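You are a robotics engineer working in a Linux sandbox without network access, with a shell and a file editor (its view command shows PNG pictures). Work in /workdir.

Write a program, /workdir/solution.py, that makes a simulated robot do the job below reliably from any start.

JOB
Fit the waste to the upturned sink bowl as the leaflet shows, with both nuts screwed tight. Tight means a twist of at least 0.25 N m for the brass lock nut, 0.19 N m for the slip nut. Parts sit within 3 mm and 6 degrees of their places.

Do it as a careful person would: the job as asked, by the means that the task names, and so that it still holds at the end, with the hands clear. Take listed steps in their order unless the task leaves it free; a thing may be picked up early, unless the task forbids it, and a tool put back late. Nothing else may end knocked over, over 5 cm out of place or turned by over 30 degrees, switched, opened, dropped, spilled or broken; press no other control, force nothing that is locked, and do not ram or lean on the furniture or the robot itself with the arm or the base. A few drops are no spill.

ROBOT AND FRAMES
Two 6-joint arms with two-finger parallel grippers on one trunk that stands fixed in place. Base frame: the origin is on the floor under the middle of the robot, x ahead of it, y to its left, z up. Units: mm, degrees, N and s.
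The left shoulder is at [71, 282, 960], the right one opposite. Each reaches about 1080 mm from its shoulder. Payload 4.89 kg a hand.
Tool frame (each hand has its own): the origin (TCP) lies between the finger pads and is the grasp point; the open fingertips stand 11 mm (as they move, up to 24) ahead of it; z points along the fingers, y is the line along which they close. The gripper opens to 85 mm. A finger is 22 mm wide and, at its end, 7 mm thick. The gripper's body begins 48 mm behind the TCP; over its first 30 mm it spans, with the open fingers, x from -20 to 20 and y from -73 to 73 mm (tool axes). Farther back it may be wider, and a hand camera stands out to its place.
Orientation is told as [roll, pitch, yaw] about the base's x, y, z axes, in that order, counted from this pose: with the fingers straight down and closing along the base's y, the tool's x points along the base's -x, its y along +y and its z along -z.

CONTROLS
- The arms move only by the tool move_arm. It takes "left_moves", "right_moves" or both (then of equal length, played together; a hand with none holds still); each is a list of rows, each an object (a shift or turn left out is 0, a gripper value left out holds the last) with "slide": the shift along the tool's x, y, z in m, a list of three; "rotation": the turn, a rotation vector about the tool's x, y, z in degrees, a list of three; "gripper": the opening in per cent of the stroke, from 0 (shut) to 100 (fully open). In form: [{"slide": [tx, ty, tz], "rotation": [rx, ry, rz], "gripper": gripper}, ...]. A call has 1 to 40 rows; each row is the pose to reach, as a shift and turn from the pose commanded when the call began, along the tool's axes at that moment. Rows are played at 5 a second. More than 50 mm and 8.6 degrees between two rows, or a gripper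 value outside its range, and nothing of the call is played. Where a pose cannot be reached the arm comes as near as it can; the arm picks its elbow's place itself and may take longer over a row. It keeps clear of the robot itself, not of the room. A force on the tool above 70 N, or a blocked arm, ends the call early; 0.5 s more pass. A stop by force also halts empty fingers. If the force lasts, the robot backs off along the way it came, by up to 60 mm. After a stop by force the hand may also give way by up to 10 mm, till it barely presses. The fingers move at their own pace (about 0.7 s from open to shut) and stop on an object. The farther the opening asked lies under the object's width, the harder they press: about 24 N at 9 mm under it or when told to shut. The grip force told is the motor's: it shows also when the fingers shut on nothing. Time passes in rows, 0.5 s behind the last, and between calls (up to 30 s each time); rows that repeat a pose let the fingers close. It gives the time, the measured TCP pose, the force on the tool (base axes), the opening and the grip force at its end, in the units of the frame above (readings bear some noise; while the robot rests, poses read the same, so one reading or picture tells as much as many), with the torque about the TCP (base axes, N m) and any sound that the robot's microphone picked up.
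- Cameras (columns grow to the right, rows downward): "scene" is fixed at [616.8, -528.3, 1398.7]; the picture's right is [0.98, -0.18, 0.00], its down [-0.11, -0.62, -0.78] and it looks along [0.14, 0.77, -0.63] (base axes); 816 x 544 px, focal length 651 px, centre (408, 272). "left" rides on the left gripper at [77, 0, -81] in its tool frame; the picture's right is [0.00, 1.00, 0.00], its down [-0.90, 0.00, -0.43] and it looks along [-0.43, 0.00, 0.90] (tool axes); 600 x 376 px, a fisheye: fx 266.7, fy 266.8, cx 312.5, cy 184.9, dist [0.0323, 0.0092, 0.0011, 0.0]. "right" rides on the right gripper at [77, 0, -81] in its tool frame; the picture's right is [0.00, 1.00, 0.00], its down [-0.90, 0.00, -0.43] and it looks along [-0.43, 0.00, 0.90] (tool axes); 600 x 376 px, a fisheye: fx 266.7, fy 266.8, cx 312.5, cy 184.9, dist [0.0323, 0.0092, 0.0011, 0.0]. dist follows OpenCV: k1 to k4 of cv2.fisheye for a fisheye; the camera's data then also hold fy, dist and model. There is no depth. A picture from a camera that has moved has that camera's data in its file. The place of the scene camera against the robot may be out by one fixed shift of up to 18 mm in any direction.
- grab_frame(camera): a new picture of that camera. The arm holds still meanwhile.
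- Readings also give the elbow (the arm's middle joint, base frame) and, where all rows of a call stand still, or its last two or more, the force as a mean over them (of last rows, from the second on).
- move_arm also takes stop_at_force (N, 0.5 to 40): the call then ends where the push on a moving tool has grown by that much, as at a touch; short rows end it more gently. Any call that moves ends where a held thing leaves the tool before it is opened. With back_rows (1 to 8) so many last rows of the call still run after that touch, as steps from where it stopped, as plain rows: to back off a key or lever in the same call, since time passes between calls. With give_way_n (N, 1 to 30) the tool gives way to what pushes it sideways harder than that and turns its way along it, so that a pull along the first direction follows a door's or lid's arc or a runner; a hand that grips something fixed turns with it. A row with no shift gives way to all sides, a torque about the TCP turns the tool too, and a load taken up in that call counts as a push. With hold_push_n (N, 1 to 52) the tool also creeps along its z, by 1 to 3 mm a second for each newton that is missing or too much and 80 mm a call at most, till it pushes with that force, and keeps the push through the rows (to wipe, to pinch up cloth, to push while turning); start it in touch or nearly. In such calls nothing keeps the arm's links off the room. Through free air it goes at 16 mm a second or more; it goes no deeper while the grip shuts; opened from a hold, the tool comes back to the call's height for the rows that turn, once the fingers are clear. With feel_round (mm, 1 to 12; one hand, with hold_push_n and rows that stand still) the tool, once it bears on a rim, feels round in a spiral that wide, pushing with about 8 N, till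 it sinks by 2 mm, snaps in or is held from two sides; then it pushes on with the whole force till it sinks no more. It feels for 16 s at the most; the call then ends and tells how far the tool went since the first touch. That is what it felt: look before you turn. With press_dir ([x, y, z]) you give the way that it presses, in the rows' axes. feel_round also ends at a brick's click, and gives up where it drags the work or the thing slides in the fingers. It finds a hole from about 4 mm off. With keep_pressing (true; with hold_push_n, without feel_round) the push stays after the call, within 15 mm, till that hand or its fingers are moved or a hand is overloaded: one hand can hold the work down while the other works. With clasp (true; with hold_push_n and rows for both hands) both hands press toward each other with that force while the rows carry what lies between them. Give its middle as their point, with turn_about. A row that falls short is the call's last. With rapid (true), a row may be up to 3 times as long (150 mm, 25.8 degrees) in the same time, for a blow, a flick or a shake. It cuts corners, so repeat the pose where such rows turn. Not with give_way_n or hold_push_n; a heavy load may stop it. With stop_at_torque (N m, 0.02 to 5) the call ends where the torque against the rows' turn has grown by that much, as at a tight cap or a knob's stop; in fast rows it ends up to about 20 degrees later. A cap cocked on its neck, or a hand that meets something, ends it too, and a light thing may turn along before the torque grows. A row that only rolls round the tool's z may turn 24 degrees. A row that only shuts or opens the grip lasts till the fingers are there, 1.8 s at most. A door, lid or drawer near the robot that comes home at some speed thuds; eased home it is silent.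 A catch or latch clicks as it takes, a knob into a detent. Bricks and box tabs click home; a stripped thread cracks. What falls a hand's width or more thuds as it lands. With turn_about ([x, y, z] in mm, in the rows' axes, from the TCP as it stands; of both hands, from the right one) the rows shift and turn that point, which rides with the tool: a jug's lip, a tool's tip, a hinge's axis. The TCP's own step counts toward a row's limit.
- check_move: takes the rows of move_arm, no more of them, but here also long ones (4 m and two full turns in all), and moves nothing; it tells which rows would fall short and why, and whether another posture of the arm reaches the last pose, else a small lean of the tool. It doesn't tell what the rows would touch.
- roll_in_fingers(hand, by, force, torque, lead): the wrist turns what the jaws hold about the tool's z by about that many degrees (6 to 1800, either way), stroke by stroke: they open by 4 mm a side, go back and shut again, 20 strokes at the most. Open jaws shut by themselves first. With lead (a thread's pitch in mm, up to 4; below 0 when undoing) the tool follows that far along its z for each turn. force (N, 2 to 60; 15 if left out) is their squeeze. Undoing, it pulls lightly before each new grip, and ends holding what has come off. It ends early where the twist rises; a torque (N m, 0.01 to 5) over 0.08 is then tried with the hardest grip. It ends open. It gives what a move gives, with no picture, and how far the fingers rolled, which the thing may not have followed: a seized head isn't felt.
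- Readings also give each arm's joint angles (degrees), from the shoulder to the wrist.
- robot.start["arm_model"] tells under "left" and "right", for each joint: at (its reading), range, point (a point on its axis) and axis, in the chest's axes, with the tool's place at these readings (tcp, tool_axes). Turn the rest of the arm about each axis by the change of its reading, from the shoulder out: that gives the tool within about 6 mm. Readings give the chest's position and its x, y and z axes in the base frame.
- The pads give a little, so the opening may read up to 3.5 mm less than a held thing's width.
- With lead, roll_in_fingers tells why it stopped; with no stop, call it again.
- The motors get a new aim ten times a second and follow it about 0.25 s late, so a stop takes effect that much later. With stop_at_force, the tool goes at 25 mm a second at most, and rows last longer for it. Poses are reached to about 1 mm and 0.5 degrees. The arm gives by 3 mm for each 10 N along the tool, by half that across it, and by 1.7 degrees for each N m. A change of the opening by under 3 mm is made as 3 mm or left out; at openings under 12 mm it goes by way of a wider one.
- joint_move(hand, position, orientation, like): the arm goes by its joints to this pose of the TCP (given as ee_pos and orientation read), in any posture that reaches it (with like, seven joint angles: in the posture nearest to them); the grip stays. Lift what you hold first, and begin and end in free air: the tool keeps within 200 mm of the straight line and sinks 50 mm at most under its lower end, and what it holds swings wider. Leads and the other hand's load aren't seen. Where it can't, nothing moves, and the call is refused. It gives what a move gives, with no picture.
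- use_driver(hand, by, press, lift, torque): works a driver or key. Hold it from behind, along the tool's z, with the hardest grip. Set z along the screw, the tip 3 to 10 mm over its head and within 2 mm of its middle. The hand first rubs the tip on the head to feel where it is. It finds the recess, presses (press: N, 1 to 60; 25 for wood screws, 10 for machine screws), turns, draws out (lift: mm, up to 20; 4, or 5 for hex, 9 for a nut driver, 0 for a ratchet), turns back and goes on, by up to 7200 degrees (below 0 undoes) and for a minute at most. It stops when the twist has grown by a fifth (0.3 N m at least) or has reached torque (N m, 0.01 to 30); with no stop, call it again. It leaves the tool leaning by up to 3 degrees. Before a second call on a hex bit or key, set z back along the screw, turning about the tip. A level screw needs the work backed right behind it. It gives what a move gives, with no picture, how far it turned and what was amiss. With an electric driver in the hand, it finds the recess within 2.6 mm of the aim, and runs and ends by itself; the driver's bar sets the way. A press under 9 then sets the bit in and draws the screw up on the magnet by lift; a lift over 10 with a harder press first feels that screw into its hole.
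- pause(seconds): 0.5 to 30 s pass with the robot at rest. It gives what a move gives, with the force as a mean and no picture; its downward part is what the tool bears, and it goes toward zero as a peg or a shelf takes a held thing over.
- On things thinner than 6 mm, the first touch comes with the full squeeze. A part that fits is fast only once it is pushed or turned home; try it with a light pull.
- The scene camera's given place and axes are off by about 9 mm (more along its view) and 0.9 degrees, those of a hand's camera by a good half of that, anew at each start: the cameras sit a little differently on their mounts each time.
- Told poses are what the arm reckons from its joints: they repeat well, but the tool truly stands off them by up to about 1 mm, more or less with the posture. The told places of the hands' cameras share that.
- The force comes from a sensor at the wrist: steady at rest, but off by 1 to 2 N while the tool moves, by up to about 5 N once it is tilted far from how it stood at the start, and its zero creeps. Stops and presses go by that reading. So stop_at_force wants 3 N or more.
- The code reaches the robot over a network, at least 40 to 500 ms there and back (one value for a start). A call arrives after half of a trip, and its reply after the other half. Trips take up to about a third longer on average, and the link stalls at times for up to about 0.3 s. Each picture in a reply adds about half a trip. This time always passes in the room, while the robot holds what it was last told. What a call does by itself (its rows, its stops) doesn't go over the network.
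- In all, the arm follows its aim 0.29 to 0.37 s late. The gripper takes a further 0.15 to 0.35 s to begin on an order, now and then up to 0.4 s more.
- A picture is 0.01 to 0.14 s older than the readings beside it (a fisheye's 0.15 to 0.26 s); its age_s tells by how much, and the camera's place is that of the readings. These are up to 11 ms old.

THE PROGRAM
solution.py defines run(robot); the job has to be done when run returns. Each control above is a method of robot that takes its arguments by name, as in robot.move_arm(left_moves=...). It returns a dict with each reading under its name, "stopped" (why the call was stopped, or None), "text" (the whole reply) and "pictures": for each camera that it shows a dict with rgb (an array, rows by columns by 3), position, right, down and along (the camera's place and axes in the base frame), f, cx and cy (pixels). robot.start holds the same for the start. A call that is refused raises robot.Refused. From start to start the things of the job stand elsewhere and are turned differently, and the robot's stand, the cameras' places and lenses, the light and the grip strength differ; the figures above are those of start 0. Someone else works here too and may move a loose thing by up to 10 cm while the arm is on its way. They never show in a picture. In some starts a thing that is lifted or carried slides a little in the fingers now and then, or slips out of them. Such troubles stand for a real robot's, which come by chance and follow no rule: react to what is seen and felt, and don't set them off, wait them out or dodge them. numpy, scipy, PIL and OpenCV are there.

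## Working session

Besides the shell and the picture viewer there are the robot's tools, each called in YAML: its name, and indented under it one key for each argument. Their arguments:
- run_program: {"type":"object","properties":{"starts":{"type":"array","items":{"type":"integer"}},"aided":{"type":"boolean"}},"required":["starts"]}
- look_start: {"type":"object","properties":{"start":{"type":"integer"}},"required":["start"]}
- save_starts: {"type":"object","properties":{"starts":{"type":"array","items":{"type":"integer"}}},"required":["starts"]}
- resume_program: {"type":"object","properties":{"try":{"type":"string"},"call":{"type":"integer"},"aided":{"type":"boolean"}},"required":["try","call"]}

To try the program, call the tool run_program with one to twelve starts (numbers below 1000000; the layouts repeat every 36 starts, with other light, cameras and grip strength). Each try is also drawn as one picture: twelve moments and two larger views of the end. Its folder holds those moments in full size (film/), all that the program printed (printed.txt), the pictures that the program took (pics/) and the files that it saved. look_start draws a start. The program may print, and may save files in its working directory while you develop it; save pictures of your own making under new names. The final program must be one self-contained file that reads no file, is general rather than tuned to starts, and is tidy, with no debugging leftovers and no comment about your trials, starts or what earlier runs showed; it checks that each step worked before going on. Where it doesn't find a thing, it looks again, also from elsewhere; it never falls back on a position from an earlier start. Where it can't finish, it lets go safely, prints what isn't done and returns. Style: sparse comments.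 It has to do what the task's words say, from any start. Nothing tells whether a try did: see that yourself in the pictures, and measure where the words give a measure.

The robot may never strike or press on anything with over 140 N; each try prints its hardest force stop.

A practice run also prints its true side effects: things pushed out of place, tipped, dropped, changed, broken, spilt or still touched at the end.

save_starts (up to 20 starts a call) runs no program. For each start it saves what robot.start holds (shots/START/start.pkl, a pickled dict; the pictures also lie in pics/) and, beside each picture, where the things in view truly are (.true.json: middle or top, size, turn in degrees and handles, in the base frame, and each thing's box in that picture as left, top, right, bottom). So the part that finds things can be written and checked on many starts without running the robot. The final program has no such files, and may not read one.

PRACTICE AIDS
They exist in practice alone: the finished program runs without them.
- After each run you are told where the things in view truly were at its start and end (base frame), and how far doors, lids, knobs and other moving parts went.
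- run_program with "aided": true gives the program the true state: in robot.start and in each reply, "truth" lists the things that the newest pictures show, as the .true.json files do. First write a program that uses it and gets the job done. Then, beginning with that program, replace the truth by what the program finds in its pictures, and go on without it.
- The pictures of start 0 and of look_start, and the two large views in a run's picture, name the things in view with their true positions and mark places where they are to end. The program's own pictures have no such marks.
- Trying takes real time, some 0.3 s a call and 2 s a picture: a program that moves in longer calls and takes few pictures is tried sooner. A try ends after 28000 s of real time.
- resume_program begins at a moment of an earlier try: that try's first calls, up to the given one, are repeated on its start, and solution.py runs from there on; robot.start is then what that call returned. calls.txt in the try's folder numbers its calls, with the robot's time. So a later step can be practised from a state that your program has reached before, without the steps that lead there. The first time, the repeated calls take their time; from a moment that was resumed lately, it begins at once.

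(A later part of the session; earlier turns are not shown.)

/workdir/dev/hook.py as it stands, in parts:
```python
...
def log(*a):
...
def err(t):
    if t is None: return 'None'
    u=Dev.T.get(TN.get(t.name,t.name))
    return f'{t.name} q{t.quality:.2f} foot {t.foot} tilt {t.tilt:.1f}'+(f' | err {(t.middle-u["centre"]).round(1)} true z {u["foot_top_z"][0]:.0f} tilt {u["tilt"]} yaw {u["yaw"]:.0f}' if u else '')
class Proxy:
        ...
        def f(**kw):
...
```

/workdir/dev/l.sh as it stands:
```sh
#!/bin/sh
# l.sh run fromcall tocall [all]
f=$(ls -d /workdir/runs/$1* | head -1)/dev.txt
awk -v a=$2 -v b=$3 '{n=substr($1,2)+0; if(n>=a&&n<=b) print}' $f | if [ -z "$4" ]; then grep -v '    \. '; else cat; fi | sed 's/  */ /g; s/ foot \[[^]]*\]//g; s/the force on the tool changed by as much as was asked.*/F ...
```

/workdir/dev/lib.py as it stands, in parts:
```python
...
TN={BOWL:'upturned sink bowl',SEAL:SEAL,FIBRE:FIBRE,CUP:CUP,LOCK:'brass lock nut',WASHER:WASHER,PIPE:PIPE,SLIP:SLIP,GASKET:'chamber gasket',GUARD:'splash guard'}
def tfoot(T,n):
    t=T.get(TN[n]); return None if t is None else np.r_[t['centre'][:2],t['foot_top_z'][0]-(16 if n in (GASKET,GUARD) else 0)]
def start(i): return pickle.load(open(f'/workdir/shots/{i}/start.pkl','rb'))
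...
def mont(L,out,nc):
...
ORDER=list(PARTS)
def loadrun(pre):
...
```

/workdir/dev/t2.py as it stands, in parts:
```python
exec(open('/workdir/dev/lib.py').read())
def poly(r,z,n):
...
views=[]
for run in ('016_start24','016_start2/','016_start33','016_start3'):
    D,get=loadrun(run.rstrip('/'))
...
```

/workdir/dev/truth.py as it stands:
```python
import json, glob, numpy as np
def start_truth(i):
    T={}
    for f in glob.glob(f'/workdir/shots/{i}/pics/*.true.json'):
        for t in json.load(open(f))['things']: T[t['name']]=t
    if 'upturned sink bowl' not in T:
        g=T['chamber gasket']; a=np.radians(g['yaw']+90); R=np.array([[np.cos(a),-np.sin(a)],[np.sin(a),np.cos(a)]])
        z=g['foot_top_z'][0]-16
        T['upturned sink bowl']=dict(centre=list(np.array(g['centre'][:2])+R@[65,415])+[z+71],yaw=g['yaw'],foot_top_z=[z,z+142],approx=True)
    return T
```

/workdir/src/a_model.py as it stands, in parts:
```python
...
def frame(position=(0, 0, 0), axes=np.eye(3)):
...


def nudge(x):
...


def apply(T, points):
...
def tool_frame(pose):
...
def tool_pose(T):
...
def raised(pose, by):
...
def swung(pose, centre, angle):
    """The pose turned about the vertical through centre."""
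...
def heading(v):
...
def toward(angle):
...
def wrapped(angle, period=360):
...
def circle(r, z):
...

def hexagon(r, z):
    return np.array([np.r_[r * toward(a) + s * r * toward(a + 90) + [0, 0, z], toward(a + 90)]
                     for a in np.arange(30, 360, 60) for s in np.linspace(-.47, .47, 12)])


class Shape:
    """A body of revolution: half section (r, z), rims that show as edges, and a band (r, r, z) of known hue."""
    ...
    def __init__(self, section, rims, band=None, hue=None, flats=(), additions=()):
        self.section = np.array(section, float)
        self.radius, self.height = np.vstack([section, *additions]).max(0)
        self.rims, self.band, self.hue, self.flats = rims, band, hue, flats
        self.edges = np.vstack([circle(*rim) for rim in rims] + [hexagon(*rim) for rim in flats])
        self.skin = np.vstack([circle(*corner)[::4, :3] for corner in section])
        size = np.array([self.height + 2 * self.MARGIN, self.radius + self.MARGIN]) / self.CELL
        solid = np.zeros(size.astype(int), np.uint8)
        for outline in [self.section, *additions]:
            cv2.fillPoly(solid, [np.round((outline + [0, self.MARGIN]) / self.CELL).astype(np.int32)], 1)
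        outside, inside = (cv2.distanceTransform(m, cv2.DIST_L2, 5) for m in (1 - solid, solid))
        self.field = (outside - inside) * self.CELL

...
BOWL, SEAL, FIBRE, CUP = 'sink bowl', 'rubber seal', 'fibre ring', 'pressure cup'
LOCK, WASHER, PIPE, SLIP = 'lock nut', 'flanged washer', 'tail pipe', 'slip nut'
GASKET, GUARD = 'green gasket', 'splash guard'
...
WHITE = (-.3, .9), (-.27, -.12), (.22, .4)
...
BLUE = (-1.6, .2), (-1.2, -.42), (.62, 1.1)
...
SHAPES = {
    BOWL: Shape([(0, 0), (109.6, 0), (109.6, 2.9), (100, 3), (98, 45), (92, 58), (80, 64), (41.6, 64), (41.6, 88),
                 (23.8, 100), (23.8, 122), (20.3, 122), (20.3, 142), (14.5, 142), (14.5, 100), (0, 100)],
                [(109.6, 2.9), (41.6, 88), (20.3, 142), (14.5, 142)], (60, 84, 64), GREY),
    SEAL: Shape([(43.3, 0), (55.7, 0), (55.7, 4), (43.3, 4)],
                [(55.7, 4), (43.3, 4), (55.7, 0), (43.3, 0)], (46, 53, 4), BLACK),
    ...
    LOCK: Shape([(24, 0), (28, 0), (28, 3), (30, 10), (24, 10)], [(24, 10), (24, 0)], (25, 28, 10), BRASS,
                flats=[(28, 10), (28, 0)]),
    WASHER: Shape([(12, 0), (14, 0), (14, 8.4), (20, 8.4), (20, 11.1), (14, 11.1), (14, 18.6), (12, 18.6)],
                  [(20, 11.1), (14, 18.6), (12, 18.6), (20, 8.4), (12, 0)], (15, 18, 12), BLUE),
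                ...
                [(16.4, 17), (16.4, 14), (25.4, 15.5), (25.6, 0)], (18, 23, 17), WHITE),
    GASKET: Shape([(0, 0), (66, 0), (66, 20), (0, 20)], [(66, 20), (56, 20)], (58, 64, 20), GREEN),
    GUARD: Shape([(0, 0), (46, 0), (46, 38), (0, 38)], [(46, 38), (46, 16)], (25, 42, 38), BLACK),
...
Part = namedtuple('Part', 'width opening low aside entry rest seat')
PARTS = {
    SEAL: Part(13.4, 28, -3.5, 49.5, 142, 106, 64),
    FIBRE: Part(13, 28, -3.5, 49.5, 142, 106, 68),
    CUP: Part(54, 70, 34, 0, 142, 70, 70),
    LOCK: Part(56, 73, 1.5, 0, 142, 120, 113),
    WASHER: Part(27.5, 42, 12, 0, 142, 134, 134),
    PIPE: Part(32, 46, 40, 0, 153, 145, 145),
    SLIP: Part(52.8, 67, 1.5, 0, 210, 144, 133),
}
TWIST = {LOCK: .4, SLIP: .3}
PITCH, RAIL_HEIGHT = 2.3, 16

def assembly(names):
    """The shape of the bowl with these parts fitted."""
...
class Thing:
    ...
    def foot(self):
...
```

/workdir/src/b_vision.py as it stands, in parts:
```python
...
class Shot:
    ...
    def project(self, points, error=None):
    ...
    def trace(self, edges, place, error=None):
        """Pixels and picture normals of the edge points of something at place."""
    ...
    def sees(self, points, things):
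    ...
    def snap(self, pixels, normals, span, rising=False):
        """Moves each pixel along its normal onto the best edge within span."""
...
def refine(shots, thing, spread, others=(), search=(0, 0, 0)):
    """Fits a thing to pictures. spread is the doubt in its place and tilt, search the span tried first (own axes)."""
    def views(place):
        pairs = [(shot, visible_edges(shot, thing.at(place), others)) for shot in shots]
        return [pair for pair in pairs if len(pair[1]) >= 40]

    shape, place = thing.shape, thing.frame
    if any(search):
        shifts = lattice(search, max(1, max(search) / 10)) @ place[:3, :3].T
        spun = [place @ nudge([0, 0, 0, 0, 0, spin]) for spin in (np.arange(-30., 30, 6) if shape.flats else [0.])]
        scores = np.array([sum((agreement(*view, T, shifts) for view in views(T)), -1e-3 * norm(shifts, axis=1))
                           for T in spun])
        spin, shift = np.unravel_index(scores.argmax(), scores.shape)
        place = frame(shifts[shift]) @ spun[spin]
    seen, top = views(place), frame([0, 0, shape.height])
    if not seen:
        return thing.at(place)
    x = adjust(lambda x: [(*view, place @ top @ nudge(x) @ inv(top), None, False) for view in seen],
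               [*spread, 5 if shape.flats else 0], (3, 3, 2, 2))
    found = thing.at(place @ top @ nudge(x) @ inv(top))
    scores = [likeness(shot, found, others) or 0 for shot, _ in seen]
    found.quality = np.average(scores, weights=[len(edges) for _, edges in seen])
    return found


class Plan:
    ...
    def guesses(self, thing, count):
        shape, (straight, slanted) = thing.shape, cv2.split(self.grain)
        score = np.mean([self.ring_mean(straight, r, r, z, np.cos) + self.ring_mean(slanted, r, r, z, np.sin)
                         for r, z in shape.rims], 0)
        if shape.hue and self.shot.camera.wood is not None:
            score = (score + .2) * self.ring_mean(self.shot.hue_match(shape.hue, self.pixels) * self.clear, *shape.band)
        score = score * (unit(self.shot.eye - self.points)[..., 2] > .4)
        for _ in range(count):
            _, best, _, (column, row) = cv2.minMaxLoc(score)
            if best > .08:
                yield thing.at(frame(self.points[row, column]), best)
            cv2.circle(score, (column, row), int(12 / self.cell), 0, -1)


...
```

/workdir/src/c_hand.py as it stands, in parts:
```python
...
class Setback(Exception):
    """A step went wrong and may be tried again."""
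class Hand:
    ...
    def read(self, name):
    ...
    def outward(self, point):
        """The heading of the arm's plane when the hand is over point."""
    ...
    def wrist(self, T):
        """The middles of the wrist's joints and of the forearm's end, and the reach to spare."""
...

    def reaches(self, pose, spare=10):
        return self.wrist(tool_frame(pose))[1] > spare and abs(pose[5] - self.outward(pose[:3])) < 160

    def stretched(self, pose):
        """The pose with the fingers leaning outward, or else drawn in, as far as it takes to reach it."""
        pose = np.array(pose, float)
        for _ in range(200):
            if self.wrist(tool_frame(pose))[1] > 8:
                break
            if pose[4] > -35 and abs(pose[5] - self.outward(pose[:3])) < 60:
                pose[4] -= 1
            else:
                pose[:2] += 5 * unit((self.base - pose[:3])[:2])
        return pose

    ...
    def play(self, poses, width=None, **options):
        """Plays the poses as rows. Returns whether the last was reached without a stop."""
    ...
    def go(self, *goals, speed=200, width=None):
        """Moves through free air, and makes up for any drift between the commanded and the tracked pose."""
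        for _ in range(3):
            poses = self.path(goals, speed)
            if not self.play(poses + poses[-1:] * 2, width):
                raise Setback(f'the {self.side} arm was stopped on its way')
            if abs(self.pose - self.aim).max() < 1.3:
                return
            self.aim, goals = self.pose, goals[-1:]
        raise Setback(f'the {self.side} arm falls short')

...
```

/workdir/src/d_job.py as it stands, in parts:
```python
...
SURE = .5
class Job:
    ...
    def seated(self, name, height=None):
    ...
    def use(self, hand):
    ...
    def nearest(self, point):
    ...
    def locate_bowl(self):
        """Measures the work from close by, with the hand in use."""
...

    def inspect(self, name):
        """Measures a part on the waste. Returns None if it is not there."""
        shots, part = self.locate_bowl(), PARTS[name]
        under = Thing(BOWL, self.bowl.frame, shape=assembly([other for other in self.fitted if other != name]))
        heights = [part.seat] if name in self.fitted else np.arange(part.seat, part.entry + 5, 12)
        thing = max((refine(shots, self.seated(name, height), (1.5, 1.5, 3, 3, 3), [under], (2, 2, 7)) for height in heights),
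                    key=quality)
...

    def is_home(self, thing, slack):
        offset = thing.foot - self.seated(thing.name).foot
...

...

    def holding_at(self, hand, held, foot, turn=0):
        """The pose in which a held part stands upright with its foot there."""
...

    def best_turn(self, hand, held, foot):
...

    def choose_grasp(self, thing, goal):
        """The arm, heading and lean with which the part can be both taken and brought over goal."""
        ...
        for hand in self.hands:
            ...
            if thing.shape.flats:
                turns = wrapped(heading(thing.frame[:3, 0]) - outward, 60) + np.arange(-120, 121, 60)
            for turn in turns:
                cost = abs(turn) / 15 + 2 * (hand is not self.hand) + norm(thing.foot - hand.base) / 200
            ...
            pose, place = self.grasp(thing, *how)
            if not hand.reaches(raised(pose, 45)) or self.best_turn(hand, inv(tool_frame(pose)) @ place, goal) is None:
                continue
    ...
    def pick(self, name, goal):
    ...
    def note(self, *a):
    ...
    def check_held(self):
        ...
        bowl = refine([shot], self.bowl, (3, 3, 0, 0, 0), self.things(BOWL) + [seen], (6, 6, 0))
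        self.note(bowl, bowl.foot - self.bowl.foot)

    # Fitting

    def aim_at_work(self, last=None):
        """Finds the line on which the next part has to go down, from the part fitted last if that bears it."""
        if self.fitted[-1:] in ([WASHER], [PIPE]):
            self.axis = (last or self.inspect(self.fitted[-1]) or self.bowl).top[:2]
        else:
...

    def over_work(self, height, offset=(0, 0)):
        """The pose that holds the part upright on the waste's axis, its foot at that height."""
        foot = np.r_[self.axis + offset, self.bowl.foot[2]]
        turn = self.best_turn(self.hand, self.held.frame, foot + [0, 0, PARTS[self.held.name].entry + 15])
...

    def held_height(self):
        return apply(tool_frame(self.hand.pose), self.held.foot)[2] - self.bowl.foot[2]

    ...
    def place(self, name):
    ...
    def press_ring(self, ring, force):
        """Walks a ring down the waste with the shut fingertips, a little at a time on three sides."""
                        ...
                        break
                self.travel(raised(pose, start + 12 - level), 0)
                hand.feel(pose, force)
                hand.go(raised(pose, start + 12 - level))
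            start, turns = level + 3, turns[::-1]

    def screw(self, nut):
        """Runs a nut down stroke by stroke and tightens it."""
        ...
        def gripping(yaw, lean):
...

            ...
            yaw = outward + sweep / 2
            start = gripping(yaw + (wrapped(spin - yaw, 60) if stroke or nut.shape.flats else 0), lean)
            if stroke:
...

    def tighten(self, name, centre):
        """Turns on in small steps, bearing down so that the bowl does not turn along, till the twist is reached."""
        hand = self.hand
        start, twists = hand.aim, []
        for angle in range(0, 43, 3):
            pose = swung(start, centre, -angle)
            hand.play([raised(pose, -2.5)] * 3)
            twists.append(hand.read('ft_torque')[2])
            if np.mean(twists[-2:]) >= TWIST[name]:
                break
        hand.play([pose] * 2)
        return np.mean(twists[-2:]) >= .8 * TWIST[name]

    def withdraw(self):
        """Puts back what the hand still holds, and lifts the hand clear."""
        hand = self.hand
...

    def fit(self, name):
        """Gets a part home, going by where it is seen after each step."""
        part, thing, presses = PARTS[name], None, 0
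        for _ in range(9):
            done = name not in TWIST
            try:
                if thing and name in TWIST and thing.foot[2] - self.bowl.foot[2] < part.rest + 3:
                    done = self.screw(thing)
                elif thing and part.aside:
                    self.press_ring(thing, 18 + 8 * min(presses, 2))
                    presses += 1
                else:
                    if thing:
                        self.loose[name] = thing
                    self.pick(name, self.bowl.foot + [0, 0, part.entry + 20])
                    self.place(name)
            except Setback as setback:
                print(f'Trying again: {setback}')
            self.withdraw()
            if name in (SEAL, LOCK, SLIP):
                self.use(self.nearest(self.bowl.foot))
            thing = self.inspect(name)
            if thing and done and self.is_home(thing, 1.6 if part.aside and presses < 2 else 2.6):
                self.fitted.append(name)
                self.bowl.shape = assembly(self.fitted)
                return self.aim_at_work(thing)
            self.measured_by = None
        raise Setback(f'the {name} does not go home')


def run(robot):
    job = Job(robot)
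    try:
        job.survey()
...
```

View /workdir/v/a.jpg

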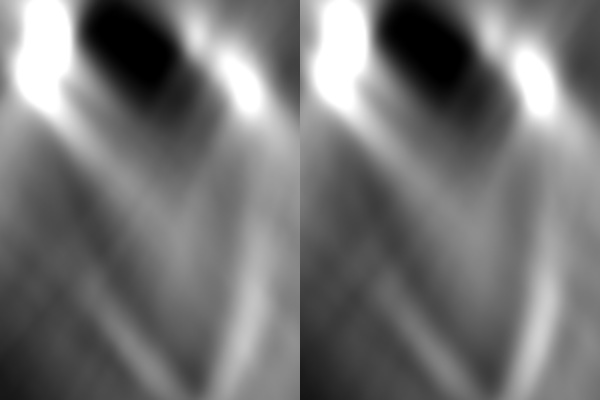

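```bash
cd /workdir && python - <<'E'
p='src/a_model.py'; s=open(p).read()
s=s.replace('''def hexagon(r, z):
    return np.array([np.r_[r * toward(a) + s * r * toward(a + 90) + [0, 0, z], toward(a + 90)]
                     for a in np.arange(30, 360, 60) for s in np.linspace(-.47, .47, 12)])
''','''def polygon(r, z, sides):
    return np.array([np.r_[r * toward(a) + s * r * np.tan(np.pi / sides) * toward(a + 90) + [0, 0, z], toward(a + 90)]
                     for a in np.arange(90, 450, 360 / sides) for s in np.linspace(-.8, .8, 72 // sides)])
''')
s=s.replace("[hexagon(*rim) for rim in flats])","[polygon(*rim) for rim in flats])\n        self.period = 360 / flats[0][2] if flats else 0")
s=s.replace("flats=[(28, 10), (28, 0)]","flats=[(28, 10, 6), (28, 0, 6)]")
open(p,'w').write(s)
p='src/b_vision.py'; s=open(p).read()
s=s.replace("for spin in (np.arange(-30., 30, 6) if shape.flats else [0.])]","for spin in np.arange(0, shape.period or 1, 6.) - shape.period / 2]")
open(p,'w').write(s)
E
cat > dev/t3.py <<'E'
exec(open('/workdir/dev/lib.py').read())
sec=[(21, 0), (26, 0), (26, 14.5), (23.8, 17), (16.6, 17), (16.6, 14), (21, 14)]
V={'old':SHAPES[SLIP],
 'a':Shape(sec,[(16.6,17),(16.6,14)],(18,23,17),WHITE,flats=[(26,14.5,12),(26,0,12)]),
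 'b':Shape(sec,[(16.6,17),(16.6,14)],(18,23,17),WHITE,flats=[(26,14.5,12),(26,1,12)]),
 'c':Shape(sec,[(16.6,17),(16.6,14),(24,17)],(18,23,17),WHITE,flats=[(26,14.5,12),(26,1,12)]),
 'd':Shape(sec,[(16.6,17),(16.6,14),(24,17)],(18,23,17),WHITE,flats=[(26,14,12),(26,0,12)]),
}
data=[]
for run in ('016_start24','016_start2','016_start33','016_start3'):
    D,get=loadrun(run); grp=[];on=[]
    for i,e in enumerate(D['log']):
        t=e['truth'].get(SLIP)
        if t and t['foot_top_z'][0]<760 and norm(e['tool'][:3,3]-t['centre'])<110: grp.append(get(i))
        if t and 125<t['foot_top_z'][0]-D['bowl'][2,3]<150: on.append(get(i))
    data.append((D,grp[-3:],on[:4]))
for k,sh in V.items():
    SHAPES[SLIP]=sh; print(k)
    for D,grp,on in data:
        out=[]
        def rep(th,t): out.append(f"q{th.quality:.2f} {(th.foot-[*t['centre'][:2],t['foot_top_z'][0]]).round(1)} t{th.tilt:.1f} y{wrapped(heading(th.frame[:3,0])-t['yaw'],30):.0f}")
        for s in grp[1:]:
            t=s.truth[SLIP]; rep(refine([s],Thing(SLIP,frame([*t['centre'][:2],t['foot_top_z'][0]])),(3,3,.7,0,0),search=(5,5,0)),t)
        for j in (0,2):
            ss=on[j:j+2]; t=ss[0].truth[SLIP]
            b=refine(ss,Thing(BOWL,frame([*t['centre'][:2],D['bowl'][2,3]]),shape=assembly(ORDER[:6])),(3,3,2,0,0),search=(4,4,0))
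            rep(refine(ss,Thing(SLIP,frame(b.foot+[0,0,136])),(.5,.5,3,1,1),[b],(0,0,7)),t)
        print('  ',' | '.join(out).replace('  ',' '))
E
python dev/t3.py
```

```text
old
   q0.77 [-0.5 0.1 2.2] t0.0 y9 | q0.76 [-0.9 -0.1 2.2] t0.0 y9 | q0.60 [-1.2 0.5 -0.7] t0.3 y-3 | q0.61 [-0.5 0.1 2.2] t0.2 y-9
   q0.87 [ 0.2 -0.1 1.1] t0.0 y-11 | q0.83 [-0.  0.1 1.2] t0.0 y-11 | q0.59 [ 0.1 0. -1.3] t0.5 y-9 | q0.70 [ 0.8 0.4 -2. ] t0.2 y14
   q0.84 [-1.5 0.  1.2] t0.0 y-6 | q0.84 [-1. -0.6 0.2] t0.0 y-6 | q0.68 [-0.6 -0.5 -0. ] t0.4 y6 | q0.73 [-1.1 -0.2 0.5] t0.5 y-1
   q0.79 [-0.2 0.5 0. ] t0.0 y-2 | q0.75 [-0.1 0.4 -0.1] t0.0 y-2 | q0.45 [ 0.6 -0.1 -16. ] t0.7 y15 | q0.53 [ 1.  1.3 -6. ] t0.3 y14
a
   q0.88 [0.3 0.3 1. ] t0.0 y-0 | q0.80 [0.1 0.2 1.1] t0.0 y-0 | q0.73 [-0.9 0.5 1.6] t0.7 y-0 | q0.74 [0.2 0.2 1.3] t0.7 y-1
   q0.89 [0.4 0. 0.5] t0.0 y-0 | q0.81 [0.1 0.1 0.9] t0.0 y0 | q0.74 [0.5 0.4 0.1] t1.1 y1 | q0.81 [0.8 1. 0.6] t0.9 y0
   q0.87 [-0.8 -0.6 0.2] t0.0 y0 | q0.85 [-1. -0.6 0. ] t0.0 y0 | q0.82 [ 0.3 -0.7 0.1] t0.7 y0 | q0.79 [ 0.2 -0.7 0.4] t1.0 y0
   q0.85 [ 0.6 0.6 -0.9] t0.0 y0 | q0.76 [ 0.5 0.5 -0.7] t0.0 y-0 | q0.47 [ -0.  0.2 -11.9] t0.6 y-3 | q0.56 [0.3 0.8 0.4] t0.5 y-0
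b
   q0.89 [0.3 0.3 0.9] t0.0 y-0 | q0.88 [0.1 0.3 1. ] t0.0 y-0 | q0.73 [-0.9 0.6 1.5] t0.6 y-1 | q0.76 [-0.1 0.3 1.3] t0.4 y-1
   q0.92 [0.6 0.1 0.3] t0.0 y-0 | q0.90 [0.2 0.2 0.7] t0.0 y-0 | q0.76 [0.5 0.3 0. ] t1.0 y1 | q0.81 [0.8 1.1 0.7] t1.0 y0
   q0.92 [-0.8 -0.6 0.2] t0.0 y0 | q0.91 [-1. -0.6 0. ] t0.0 y0 | q0.81 [ 0.3 -0.7 0.1] t0.6 y0 | q0.78 [ 0.1 -0.7 0.4] t0.7 y0
   q0.90 [ 0.6 0.6 -0.9] t0.0 y-0 | q0.84 [ 0.7 0.5 -0.8] t0.0 y-1 | q0.54 [ 0.1  0.3 -12.7] t0.7 y-4 | q0.56 [0.1 0.8 0.2] t0.4 y-0
c
   q0.86 [0.4 0.3 0.9] t0.0 y-0 | q0.87 [0.3 0.3 0.8] t0.0 y-0 | q0.69 [-1.  0.6 1.7] t0.9 y-0 | q0.73 [-0.4 0.5 2.4] t0.4 y0
   q0.89 [0.5 0.1 0.4] t0.0 y-0 | q0.89 [0.3 0.2 0.6] t0.0 y-0 | q0.73 [0.5 0.4 0.3] t0.3 y1 | q0.76 [0.7 1. 1. ] t0.5 y0
   q0.85 [-0.7 -0.7 0. ] t0.0 y0 | q0.85 [-0.8 -0.7 -0.1] t0.0 y0 | q0.74 [ 0.2 -0.6 0.1] t0.3 y0 | q0.72 [ 0. -0.7 0.2] t0.1 y0
   q0.78 [ 0.5 0.5 -0.7] t0.0 y-0 | q0.83 [ 0.6 0.5 -0.7] t0.0 y-1 | q0.54 [-0.1 0.2 -0.1] t0.3 y-0 | q0.62 [0. 0.6 0.3] t1.2 y-0
d
   q0.84 [0.4 0.3 1. ] t0.0 y-1 | q0.84 [0.3 0.3 0.9] t0.0 y-1 | q0.69 [-0.9 0.6 2.1] t0.7 y-0 | q0.74 [-0.2 0.5 3.1] t0.8 y0
   q0.87 [0.5 0.1 0.5] t0.0 y-0 | q0.89 [0.4 0.3 0.6] t0.0 y-0 | q0.72 [0.5 0.3 0.6] t0.6 y1 | q0.75 [0.8 1. 1.4] t0.7 y0
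   q0.82 [-0.5 -0.7 -0. ] t0.0 y0 | q0.85 [-0.6 -0.9 -0.3] t0.0 y-0 | q0.74 [ 0.2 -0.7 0.5] t0.2 y-0 | q0.74 [ 0.1 -0.7 0.8] t0.3 y0
   q0.74 [ 0.5 0.6 -0.8] t0.0 y0 | q0.81 [ 0.7 0.5 -0.7] t0.0 y-0 | q0.56 [-0.1 0.1 1.4] t0.3 y0 | q0.63 [0.2 0.8 0.8] t0.6 y-0
```

```bash
cd /workdir && W=190 dev/l.sh 016_start3/ 135 175 | grep -v note | head -20; grep -c REACH runs/016*/dev.txt; cat > dev/t4.py <<'E'
exec(open('/workdir/dev/lib.py').read())
class R: start=start(3)
h=Hand(R,'left'); print(h.base, R.start['chest position'],R.start['chest axes'])
for p in ([906.8,-10.2,931.9,.3,-11.3,-30.2],[906.5,-9,931.1,.3,-11.2,-30.2]): print(h.wrist(tool_frame(p))[1])
E
python dev/t4.py; sed -n 155,158p runs/016_start3/calls.txt | cut -c1-600
```

```text
runs/016_start2/dev.txt:0
runs/016_start24/dev.txt:0
runs/016_start3/dev.txt:2
runs/016_start33/dev.txt:0
[ 60.  419.9 960.1] [-0.0, -0.1, 960.1] [[1.0, -0.0002, 0.0], [0.0002, 1.0, 0.0], [0.0, 0.0, 1.0]]
0.4052781122268243
0.9536388263030631
155 394.8 s move_arm
156 395.8 s move_arm
157 396.8 s move_arm
158 401.6 s move_armawk: fatal: cannot open file `/workdir/runs/016_start3/calls.txt/dev.txt' for reading: Not a directory
```

```bash
cd /workdir && sed -i 's#\$(ls -d /workdir/runs/\$1\* | head -1)#/workdir/runs/$1#' dev/l.sh && for r in 016_start24 016_start2 016_start33 016_start3; do grep -h -A1 'note sink' runs/$r/dev.txt | grep -v '^--' | sed 's/  */ /g; s/ foot \[[^]]*\]//g; s/.*note sink bowl \(q[0-9.]*\).*;/\1/; s/.*held \([a-z]*\) [a-z]* \(q[0-9.]*\) tilt \([0-9.]*\).*true z [0-9]* tilt \([0-9]*\).*/\1 \2 t\3 (\4) |/' | tr '\n' ' '; echo; done; grep -h '< inspect' runs/016*/dev.txt | grep -v slip | sed 's/  */ /g; s/ foot \[[^]]*\]//g; s/.*inspect //; s/ true z [0-9]*//; s/yaw.*//; s/| err//' | sort | paste - - 
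```

```text
q0.86 [-0.17 0.34 0. ] rubber q0.86 t0.0 (0) | q0.94 [0.41 0.07 0. ] fibre q0.79 t0.1 (0) | q0.97 [0.2 0.34 0. ] pressure q0.86 t0.1 (0) | q0.80 [-0.01 0.13 0. ] lock q0.92 t0.0 (0) | q0.84 [0.42 0.11 0. ] flanged q0.70 t0.0 (0) | q0.82 [0.12 0.22 0. ] tail q0.83 t0.1 (0) | q0.70 [-1.51 -0.66 0. ] slip q0.71 t0.2 (0) | q0.75 [ 0.09 -0.34 0. ] slip q0.72 t2.9 (3) | 
q0.93 [0.04 0.03 0. ] rubber q0.84 t0.3 (0) | q0.91 [ 0.54 -0.23 0. ] fibre q0.81 t0.5 (0) | q0.98 [ 0.49 -0.36 0. ] pressure q0.86 t0.1 (0) | q0.83 [-0.12 -0.03 0. ] lock q0.92 t1.0 (1) | q0.82 [-0.06 -0.03 0. ] lock q0.91 t0.2 (0) | q0.82 [0.05 0.14 0. ] flanged q0.75 t2.5 (0) | q0.80 [ 0.22 -0.1 0. ] tail q0.66 t0.3 (0) | q0.76 [0.02 0.27 0. ] slip q0.77 t0.1 (0) | 
q0.87 [0.28 0.14 0. ] rubber q0.91 t0.2 (0) | q0.94 [-0.08 0.11 0. ] fibre q0.82 t0.3 (0) | q0.97 [ 0.13 -0.07 0. ] pressure q0.77 t0.1 (0) | q0.81 [-0.25 0. 0. ] lock q0.91 t0.1 (0) | q0.80 [ 0.33 -0.08 0. ] flanged q0.66 t0.2 (180) | q0.74 [-0.28 0.01 0. ] tail q0.78 t0.2 (1) | q0.68 [-1.66 1.12 0. ] slip q0.86 t0.2 (0) | 
q0.91 [ 0.05 -0.48 0. ] rubber q0.80 t0.2 (0) | q0.95 [-0.05 0.23 0. ] fibre q0.74 t0.2 (0) | q0.97 [0.11 0.1 0. ] pressure q0.78 t0.2 (0) | q0.75 [ 0.72 -0.08 0. ] lock q0.87 t0.1 (0) | q0.72 [-0.19 -0.33 0. ] flanged q0.68 t0.1 (0) | q0.73 [-0.27 -0.07 0. ] tail q0.68 t0.3 (0) | q0.66 [-0.97 0.17 0. ] slip q0.71 t0.3 (0) | 
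fibre ring q0.86 tilt 1.1  [0.4 0.3 0.9] tilt 1 	fibre ring q0.87 tilt 2.1  [-0.9 1. 1.4] tilt 0 
fibre ring q0.92 tilt 2.2  [ 0.5 0.5 -0.3] tilt 1 	fibre ring q0.93 tilt 2.7  [-0.6 -0.9 -0.1] tilt 2 
fibre ring q0.95 tilt 0.2  [0.8 0.7 1. ] tilt 0 	flanged washer q0.76 tilt 1.1  [-0.7 -0.9 0.1] tilt 180 
flanged washer q0.78 tilt 0.9  [-0.1 0.9 0.2] tilt 0 	flanged washer q0.79 tilt 1.6  [ 0. 0.9 -0.3] tilt 0 
flanged washer q0.80 tilt 1.1  [-0.1 1. 0.1] tilt 0 	flanged washer q0.82 tilt 0.7  [-0. 0.1 -0.1] tilt 0 
lock nut q0.83 tilt 0.4  [-0.5 -0.2 0.1] tilt 0 	lock nut q0.88 tilt 0.4  [0.2 1.1 0.5] tilt 0 
lock nut q0.88 tilt 0.4  [0.3 0.2 0. ] tilt 0 	lock nut q0.88 tilt 0.8  [-1.2 0.7 1.7] tilt 0 
lock nut q0.89 tilt 1.1  [-0.1 -0.6 0.9] tilt 0 	lock nut q0.90 tilt 0.3  [-0.1 1.3 0. ] tilt 0 
lock nut q0.92 tilt 0.1  [-0.6 -0.8 -0.5] tilt 0 	lock nut q0.92 tilt 0.6  [-0.3 0.6 0.8] tilt 0 
pressure cup q0.72 tilt 0.7  [-0.3 0.1 0.1] tilt 0 	pressure cup q0.76 tilt 1.2  [0.3 0.8 0.6] tilt 1 
pressure cup q0.79 tilt 0.2  [-0.1 0.6 0.2] tilt 0 	pressure cup q0.80 tilt 0.4  [-0.6 0.6 1. ] tilt 0 
rubber seal q0.66 tilt 7.4  [ 0.1 -0.9 2.6] tilt 12 	rubber seal q0.80 tilt 1.3  [-0.3 -0.3 -0. ] tilt 2 
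rubber seal q0.82 tilt 1.7  [ 0.4 0.7 -0.9] tilt 1 	rubber seal q0.82 tilt 1.9  [-0.6 0.4 0.4] tilt 1 
rubber seal q0.82 tilt 10.6  [ 1.1 1. -1.2] tilt 13 	rubber seal q0.89 tilt 11.6  [ 0.8 1.2 -1.4] tilt 13 
rubber seal q0.89 tilt 12.0  [ 0.7 1.1 -1.7] tilt 13 	rubber seal q0.93 tilt 2.0  [-0.4 -0.8 -0. ] tilt 2 
rubber seal q0.94 tilt 0.8  [0.1 0.9 0.1] tilt 0 	rubber seal q0.94 tilt 1.5  [-0.1 0.1 -1.5] tilt 1 
rubber seal q0.94 tilt 2.0  [ 0.1 0.4 -0.2] tilt 1 	rubber seal q0.95 tilt 3.3  [ 0.3 0.7 -0.4] tilt 3 
tail pipe q0.69 tilt 0.6  [ 0. 0.1 -0.8] tilt 0 	tail pipe q0.71 tilt 0.3  [ 0.3 -0.9 0.5] tilt 0 
tail pipe q0.76 tilt 0.4  [ 0.3 -1. -0.1] tilt 0 	tail pipe q0.77 tilt 0.4  [0.5 0.4 0.2] tilt 0 
tail pipe q0.81 tilt 0.6  [-0. 0.6 0.8] tilt 0 	
```

```bash
cd /workdir && W=150 dev/l.sh 016_start33 196 245 | grep -E "note fl|note [0-9]|held|find" | cut -c1-120; W=170 dev/l.sh 016_start33 228 262 all | grep "stop_at_force': \(3.5\|12\)"; W=170 dev/l.sh 015_start33 210 225 all | grep "stop_at_force': \(3.5\|12\)"
```

```text
[198 485s p43] note flanged washer q0.92 tilt 0.0 | err [-0.9 -0.4 -0.5] true z 735 tilt 0 yaw -63;
[201 489s p44] note flanged washer q0.74 tilt 0.0 | err [-0.3 -0.9 -1.1] true z 735 tilt 0 yaw -63;
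[203 491s p45] note flanged washer q0.73 tilt 0.0 | err [-0. -1.4 -1.6] true z 735 tilt 0 yaw -63;
[212 506s p47] > find ['flanged washer']
[217 521s p49] < find flanged washer q0.80 tilt 0.0 | err [-22.3 52.9 0.4] true z 735 tilt 0 yaw -63
[225 539s p52] note flanged washer q0.88 tilt 0.0 | err [-23.1 51.8 -0.3] true z 735 tilt 0 yaw -63;
[228 543s p53] note flanged washer q0.75 tilt 0.0 | err [-23.4 51.7 -0.7] true z 735 tilt 0 yaw -63;
[230 546s p54] note flanged washer q0.70 tilt 0.0 | err [-22.7 50.9 -1.5] true z 735 tilt 0 yaw -63;
[234 554s p55] note flanged washer q0.66 tilt 0.2 | err [ 1.1 -0.6 -1.5] true z 899 tilt 180 yaw 139; flanged washer q0.
[234 554s p55] held flanged washer q0.66 tilt 0.2 | err [ 1.1 -0.6 -1.5] true z 899 tilt 180 yaw 139 in tool [ 0.67 0.08
[236 558s p55] note 138.08941100270977
[236 558s p55] . l 10 {'stop_at_force': 3.5} [887.2, 124.1, 910.3] [0.2, -3.2, -19.9] F [1.4, -0.2, -0.4] T [0.06, -0.01, 0.02] w 27.6 stopped in row 8 (left hand): FSTOP
[237 560s p55] . l 8 {'stop_at_force': 12} [886.9, 124.6, 904.2] [0.0, -3.2, -19.9] F [-0.09, -0.21, 3.43] T [-0.01, 0.09, 0.03] w 27.6 
[256 595s p61] . l 10 {'stop_at_force': 3.5} [882.3, 125.4, 948.0] [0.3, -18.3, -19.6] F [0.51, -0.18, -0.33] T [0.01, 0.08, 0.04] w 31.5 
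[257 597s p61] . l 3 {'stop_at_force': 3.5} [882.2, 125.5, 946.7] [0.3, -18.3, -19.6] F [0.56, -0.3, -0.3] T [0.03, 0.12, 0.05] w 31.5 
[258 598s p61] . l 4 {'stop_at_force': 12} [882.3, 125.5, 946.0] [0.2, -18.3, -19.6] F [0.27, 0.09, 3.07] T [-0.02, 0.18, 0.04] w 31.5 
[218 521s p46] . l 10 {'stop_at_force': 3.5} [883.7, 126.2, 907.7] [0.0, -12.2, -19.9] F [0.54, -0.43, 0.1] T [0.04, 0.11, 0.04] w 27.3 
[219 522s p46] . l 3 {'stop_at_force': 3.5} [883.9, 126.2, 906.8] [0.0, -12.2, -19.9] F [0.37, -0.42, 0.1] T [0.04, 0.1, 0.06] w 27.3 
[220 524s p46] . l 4 {'stop_at_force': 12} [884.0, 126.1, 905.8] [0.0, -12.2, -19.9] F [0.5, -0.29, 2.98] T [0.08, 0.07, 0.06] w 27.3 
```

```bash
cd /workdir && cat > dev/t1.py <<'E'
exec(open('/workdir/dev/lib.py').read())
L=[]
for run,idx in (('015_start33',[(43,[875,-84,744]),(44,[875,-84,744]),(45,None),(46,None),(47,None)]),('016_start33',[(52,[852,-32,744]),(53,[852,-32,744]),(54,None),(55,None),(56,None)])):
    D,get=loadrun(run)
    for i,c in idx:
        s=get(i); c=s.project(np.array(c or s.truth[WASHER]['centre'],float)); print(s.truth[WASHER]['size'] if 'size' in s.truth[WASHER] else '',s.truth[WASHER]['foot_top_z'],end=' ')
        im=(255*(s.lens['rgb'][:,:,::-1]/255.)**.7).astype(np.uint8)
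        im=cv2.getRectSubPix(np.ascontiguousarray(im),(100,100),tuple(map(float,c)))
        L.append(cv2.resize(im[::-1,::-1],None,fx=3,fy=3,interpolation=cv2.INTER_CUBIC))
mont(L,'v/a.jpg',5)
E
python dev/t1.py; ls v | head -40
```

```text
[39.0, 39.0, 18.0] [735.0, 753.0] [39.0, 39.0, 18.0] [735.0, 753.0] [39.0, 39.0, 18.0] [899.0, 918.0] [39.0, 39.0, 18.0] [869.0, 887.0] [39.0, 39.0, 18.0] [869.0, 887.0] [39.0, 39.0, 18.0] [735.0, 753.0] [39.0, 39.0, 18.0] [735.0, 753.0] [39.0, 39.0, 18.0] [899.0, 918.0] [39.0, 39.0, 18.0] [869.0, 887.0] [39.0, 39.0, 18.0] [869.0, 887.0] a.jpg
b.jpg
m_left_0.jpg
m_left_1.jpg
m_left_2.jpg
m_right_0.jpg
m_right_1.jpg
m_right_2.jpg
m_scene_0.jpg
m_scene_1.jpg
m_scene_2.jpg
```

View /workdir/v/a.jpg

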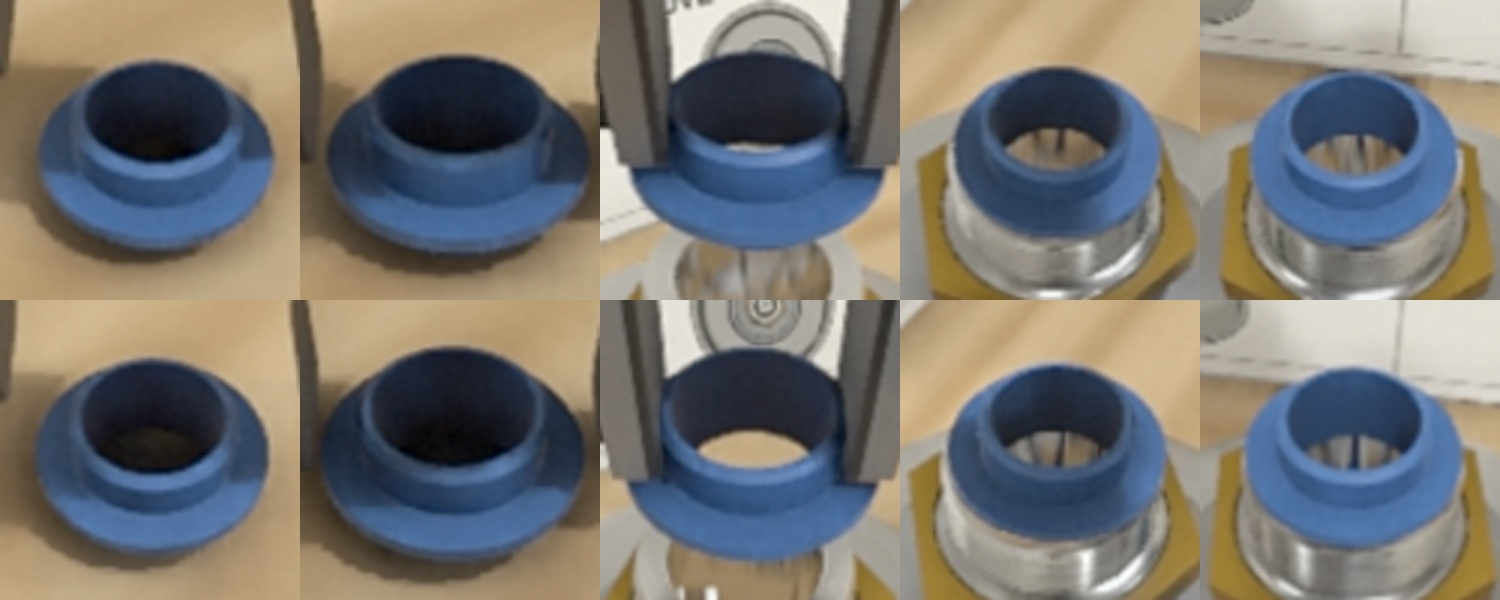

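```bash
cd /workdir && cat > dev/t5.py <<'E'
exec(open('/workdir/dev/lib.py').read())
# fit rim (r,z) jointly with per-group poses
from scipy.optimize import least_squares
name=globals()[sys.argv[1]]; rims=eval(sys.argv[2]); sec=eval(sys.argv[3]) if len(sys.argv)>3 else SHAPES[name].section
groups=[]
for run in ('016_start24','016_start2','016_start33','016_start3'):
    D,get=loadrun(run); grp=[];on=[]
    for i,e in enumerate(D['log']):
        t=e['truth'].get(TN[name])
        if t and t['foot_top_z'][0]-D['bowl'][2,3]<20 and norm(e['tool'][:3,3]-t['centre'])<125 and len(grp)<3: grp.append(i)
        if t and abs(t['foot_top_z'][0]-D['bowl'][2,3]-PARTS[name].seat)<3: on.append(i)
    for g,oth in ((grp,[]),(on[:2],[Thing(BOWL,D['bowl'],shape=assembly(ORDER[:ORDER.index(name)]))])):
        ss=[get(i) for i in g]; t=ss[0].truth[TN[name]]; ss=[s for s in ss if s.truth[TN[name]]['centre']==t['centre']]
        for o in oth: o.frame=frame([*t['centre'][:2],o.foot[2]])
        groups.append((ss,Thing(name,frame([*t['centre'][:2],t['foot_top_z'][0]])),oth))
print(t['size'])
rims=np.array(rims,float)
for it in range(3):
    sh=Shape(sec,[tuple(r) for r in rims],SHAPES[name].band,SHAPES[name].hue); obs=[]; qs=[]; dz=[]; P=[]
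    for gi,(ss,t0,oth) in enumerate(groups):
        th=refine(ss,Thing(name,t0.frame,shape=sh),(2,2,.7,0,0),oth,(2,2,0)); qs.append(th.quality); dz.append(th.foot[2]-t0.foot[2]); P.append(th.foot)
        for s in ss:
            for k,(r,z) in enumerate(rims):
                e=circle(r,z); e=e[s.sees(apply(th.frame,e[:,:3]),[th]+oth)]
                if len(e)<3: continue
                px,n=s.trace(e,th.frame); f,g=s.snap(px,n,2); obs.append((gi,s,k,e[g,:3]*[1/r,1/r,0],f[g],n[g]))
    P=np.array(P); n=len(rims)
    def res(x):
        R=rims+x[:2*n].reshape(-1,2); Q=P+x[2*n:].reshape(-1,3)
        return np.concatenate([((s.project(Q[gi]+d*R[k,0]+[0,0,R[k,1]])-f)*nn).sum(1) for gi,s,k,d,f,nn in obs]+[np.tile((Q[:,2]-[g[1].foot[2] for g in groups])*.3,40),x[:2*n]*.3])
    print('q',np.round(qs,2),'dz',np.round(dz,1))
    x=least_squares(res,np.zeros(2*n+3*len(P)),loss='cauchy',f_scale=.4).x; rims=rims+x[:2*n].reshape(-1,2); print(rims.round(2).tolist())
E
python dev/t5.py WASHER "[(19.5,10.5),(19.5,8),(12,18.5),(14,17),(12,0)]" "[(12,0),(12.6,0),(13.9,1.5),(13.9,8.2),(19.3,8.2),(19.3,10.2),(13.9,10.2),(13.9,16.5),(12.6,18.2),(12.2,18.2)]"; python dev/t5.py PIPE "[(19.7,2),(16,65),(14.3,65),(19.7,0)]" "[(14.5,0),(19.3,0),(19.3,1.5),(15.8,1.5),(15.8,64.7),(14.5,64.7)]"
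```

```text
[39.0, 39.0, 18.0]
q [0.77 0.87 0.8  0.85 0.92 0.83 0.87 0.83] dz [ 0.8  1.1 -0.2  0.6  0.6  0.5 -0.6  0.2]
[[19.89, 10.68], [19.52, 8.01], [11.77, 18.96], [13.76, 17.5], [11.86, 0.61]]
q [0.84 0.86 0.83 0.85 0.92 0.84 0.9  0.87] dz [ 0.9  0.9 -0.2 -0.1  0.3 -0.1 -1.3 -0.3]
[[19.93, 10.61], [19.52, 8.0], [11.77, 18.99], [13.68, 17.42], [11.87, 0.62]]
q [0.85 0.87 0.83 0.85 0.92 0.84 0.9  0.87] dz [ 0.9  0.9 -0.3 -0.1  0.2 -0.1 -1.2 -0.3]
[[19.95, 10.58], [19.53, 7.98], [11.77, 18.98], [13.61, 17.29], [11.9, 0.58]]
[39.0, 39.0, 65.0]
q [0.8  0.82 0.74 0.75 0.82 0.78 0.92 0.69] dz [ 0.2  0.3 -0.1  0.6  0.1  0.4 -0.9 -0.1]
[[19.93, 2.72], [16.0, 64.83], [14.28, 65.11], [19.58, -0.07]]
q [0.83 0.83 0.78 0.78 0.86 0.85 0.9  0.73] dz [ 0.3  0.3 -0.2  0.5 -0.1  0.3 -0.7 -0.2]
[[19.95, 2.71], [15.72, 64.4], [14.29, 65.11], [19.4, -0.34]]
q [0.85 0.86 0.83 0.82 0.85 0.86 0.88 0.79] dz [ 0.3  0.2 -0.3  0.5  0.   0.3 -1.6 -0.4]
[[19.98, 2.71], [15.51, 64.19], [14.29, 65.07], [19.48, -0.25]]
```

```bash
cd /workdir && python - <<'E'
p='src/a_model.py'; s=open(p).read()
a=s.index("    WASHER: Shape("); b=s.index("    GASKET: Shape(")
s=s[:a]+'''    WASHER: Shape([(12.2, 0), (13.9, 1.5), (13.9, 8.2), (19.4, 8.2), (19.4, 10.2), (13.9, 10.2), (13.9, 16.5), (12.2, 18.3)],
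                  [(19.8, 10.4), (11.9, 18.6), (13.7, 17.1), (19.5, 8), (11.9, .2)], (15, 18, 11), BLUE),
    PIPE: Shape([(14.4, 0), (19.4, 0), (19.4, 2), (15.8, 2), (15.8, 64.7), (14.4, 64.7)],
                [(19.8, 2.5), (15.9, 64.7), (14.3, 64.9), (19.5, 0)]),
    SLIP: Shape([(21, 0), (26, 0), (26, 14.5), (23.8, 17), (16.6, 17), (16.6, 14), (21, 14)],
                [(16.6, 17), (16.6, 14)], (18, 23, 17), WHITE, flats=[(26, 14.5, 12), (26, 1, 12)]),
'''+s[b:]
s=s.replace("PIPE: Part(32, 46, 40, 0, 153, 145, 145)","PIPE: Part(32, 46, 40, 0, 152.5, 144.5, 144.5)")
s=s.replace("SLIP: Part(52.8, 67, 1.5, 0, 210, 144, 133)","SLIP: Part(52.5, 67, 1.5, 0, 209.5, 144, 133)")
s=s.replace("TWIST = {LOCK: .4, SLIP: .3}\nPITCH, RAIL_HEIGHT = 2.3, 16","TIGHT = {LOCK: .25, SLIP: .19}\nPITCH, THREAD_RUN, RAIL_HEIGHT = 2.3, 7, 16")
open(p,'w').write(s)

p='src/b_vision.py'; s=open(p).read()
s=s.replace("for r, z in shape.rims], 0)","for r, z, *_ in [*shape.rims, *shape.flats[:1]]], 0)")
open(p,'w').write(s)

p='src/c_hand.py'; s=open(p).read()
s=s.replace('''    def reaches(self, pose, spare=10):
        return self.wrist(tool_frame(pose))[1] > spare and abs(pose[5] - self.outward(pose[:3])) < 160
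''','''    def spare(self, pose):
        return self.wrist(tool_frame(pose))[1]

    def reaches(self, pose, spare=10):
        return self.spare(pose) > spare and abs(pose[5] - self.outward(pose[:3])) < 160
''').replace("if self.wrist(tool_frame(pose))[1] > 8:","if self.spare(pose) > 8:")
s=s.replace('''                return
            self.aim, goals''','''                return
            if norm(self.read('wrist_force')) > 8:
                break
            self.aim, goals''')
open(p,'w').write(s)

p='src/d_job.py'; s=open(p).read()
a=s.index("    def holding_at"); b=s.index("    def choose_grasp")
s=s[:a]+'''    def holding_at(self, hand, held, foot):
        """A pose in which a held part stands upright with its foot there."""
        poses = [tool_pose(nudge([*foot, 0, 0, heading(foot - hand.base) + turn]) @ inv(held)) for turn in (0, 20, -20, 35, -35)]
        return max(poses, key=lambda pose: min(hand.spare(pose), 12))

'''+s[b:]
s=s.replace("self.best_turn(hand, inv(tool_frame(pose)) @ place, goal) is None:","not hand.reaches(self.holding_at(hand, inv(tool_frame(pose)) @ place, goal)):")
s=s.replace('''                turns = wrapped(heading(thing.frame[:3, 0]) - outward, 60) + np.arange(-120, 121, 60)
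''','''                turns = wrapped(heading(thing.frame[:3, 0]) - outward, thing.shape.period) + np.arange(-120, 121, thing.shape.period)
''')
a=s.index("        foot = np.r_[self.axis + offset"); b=s.index("    def held_height")
s=s[:a]+'''        above = PARTS[self.held.name].entry + 20
        pose = self.holding_at(self.hand, self.held.frame, np.r_[self.axis + offset, self.bowl.foot[2] + above])
        return raised(pose, height - above)

'''+s[b:]
s=s.replace("raised(pose, start + 12 - level)","raised(pose, max(start + 15, 104) - level)").replace("            start, turns = level + 3, turns[::-1]\n","            turns.reverse()\n")
s=s.replace('''        self.note(bowl, bowl.foot - self.bowl.foot)
''','''        self.note(bowl, bowl.foot - self.bowl.foot)
        if bowl.quality < SURE - .15 or norm(bowl.foot - self.bowl.foot) > 3:
            raise Setback('the bowl has moved')
''')
a=s.index("    def inspect"); b=s.index("    def is_home")
s=s[:a]+'''    def inspect(self, name, height=None):
        """Measures a part on the waste, at about that height if one is known. Returns None if it is not seen there."""
        shots, part = self.locate_bowl(), PARTS[name]
        under = Thing(BOWL, self.bowl.frame, shape=assembly([other for other in self.fitted if other != name]))
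        heights = np.arange(part.seat + 4, part.entry + 5, 10) if height is None else [height]
        spread = (.5, .5, 3, 1, 1) if name == SLIP and height else (1.5, 1.5, 3, 3, 3)
        thing = max((refine(shots, self.seated(name, z), spread, [under], (spread[0], spread[0], 5)) for z in heights), key=quality)
        return thing if thing.quality > SURE - (.12 if height else 0) else None

'''+s[b:]
s=s.replace("self.inspect(self.fitted[-1]) or","self.inspect(self.fitted[-1], PARTS[self.fitted[-1]].seat) or")
s=s.replace("start = gripping(yaw + (wrapped(spin - yaw, 60) if stroke or nut.shape.flats else 0), lean)","start = gripping(yaw + wrapped(spin - yaw, nut.shape.period), lean)")
a=s.index("    def tighten"); b=s.index("    def withdraw")
s=s[:a]+'''    def tighten(self, name, centre):
        """Turns on in small steps, bearing down so that the bowl does not turn along, till the twist is ample."""
        hand = self.hand
        start, twists = hand.aim, [0] * 4
        for angle in range(3, 43, 3):
            pose = swung(start, centre, -angle)
            hand.play([raised(pose, -3.5)] * 3)
            twists.append(hand.read('ft_torque')[2] / TIGHT[name])
            level = np.mean(twists[-2:])
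            if level > 1.7 or 1.35 < level < np.mean(twists[-5:-3]) + .1:
                break
        hand.play([pose] * 2)
        return level > 1.3

'''+s[b:]
a=s.index("    def fit(self"); b=s.index("def run(")
s=s[:a]+'''    def fit(self, name):
        """Gets a part home, going by where it is seen after each step."""
        part, thing, presses = PARTS[name], None, 0
        for _ in range(9):
            done, expected = name not in TIGHT, part.seat
            try:
                if thing and name in TIGHT and thing.foot[2] - self.bowl.foot[2] < part.rest + 3:
                    done = self.screw(thing)
                elif thing and part.aside:
                    self.press_ring(thing, 18 + 8 * min(presses, 2))
                    presses += 1
                else:
                    if thing:
                        self.loose[name] = thing
                    self.pick(name, self.bowl.foot + [0, 0, part.entry + 20])
                    self.place(name)
                    expected += THREAD_RUN * (name in TIGHT)
            except Setback as setback:
                print(f'Trying again: {setback}')
                expected = None
            self.withdraw()
            if name in (SEAL, LOCK, SLIP):
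                self.use(self.nearest(self.bowl.foot))
            thing = self.inspect(name, None if part.aside else expected)
            if thing and done and self.is_home(thing, 1.6 if part.aside and presses < 2 else 3.5 if name in TIGHT else 2.6):
                self.fitted.append(name)
                self.bowl.shape = assembly(self.fitted)
                return self.aim_at_work(thing)
            self.measured_by = None
        raise Setback(f'the {name} does not go home')


'''+s[b:]
open(p,'w').write(s)
p='dev/hook.py'; s=open(p).read()
s=s.replace("""err {(t.middle-u["centre"]).round(1)}""","""err {((t.middle if t.name!=BOWL else t.foot+[0,0,71])-u["centre"]).round(1)}""")
open(p,'w').write(s)
E
dev/build.sh dev/hook.py
```

```text
1119 solution.py
```

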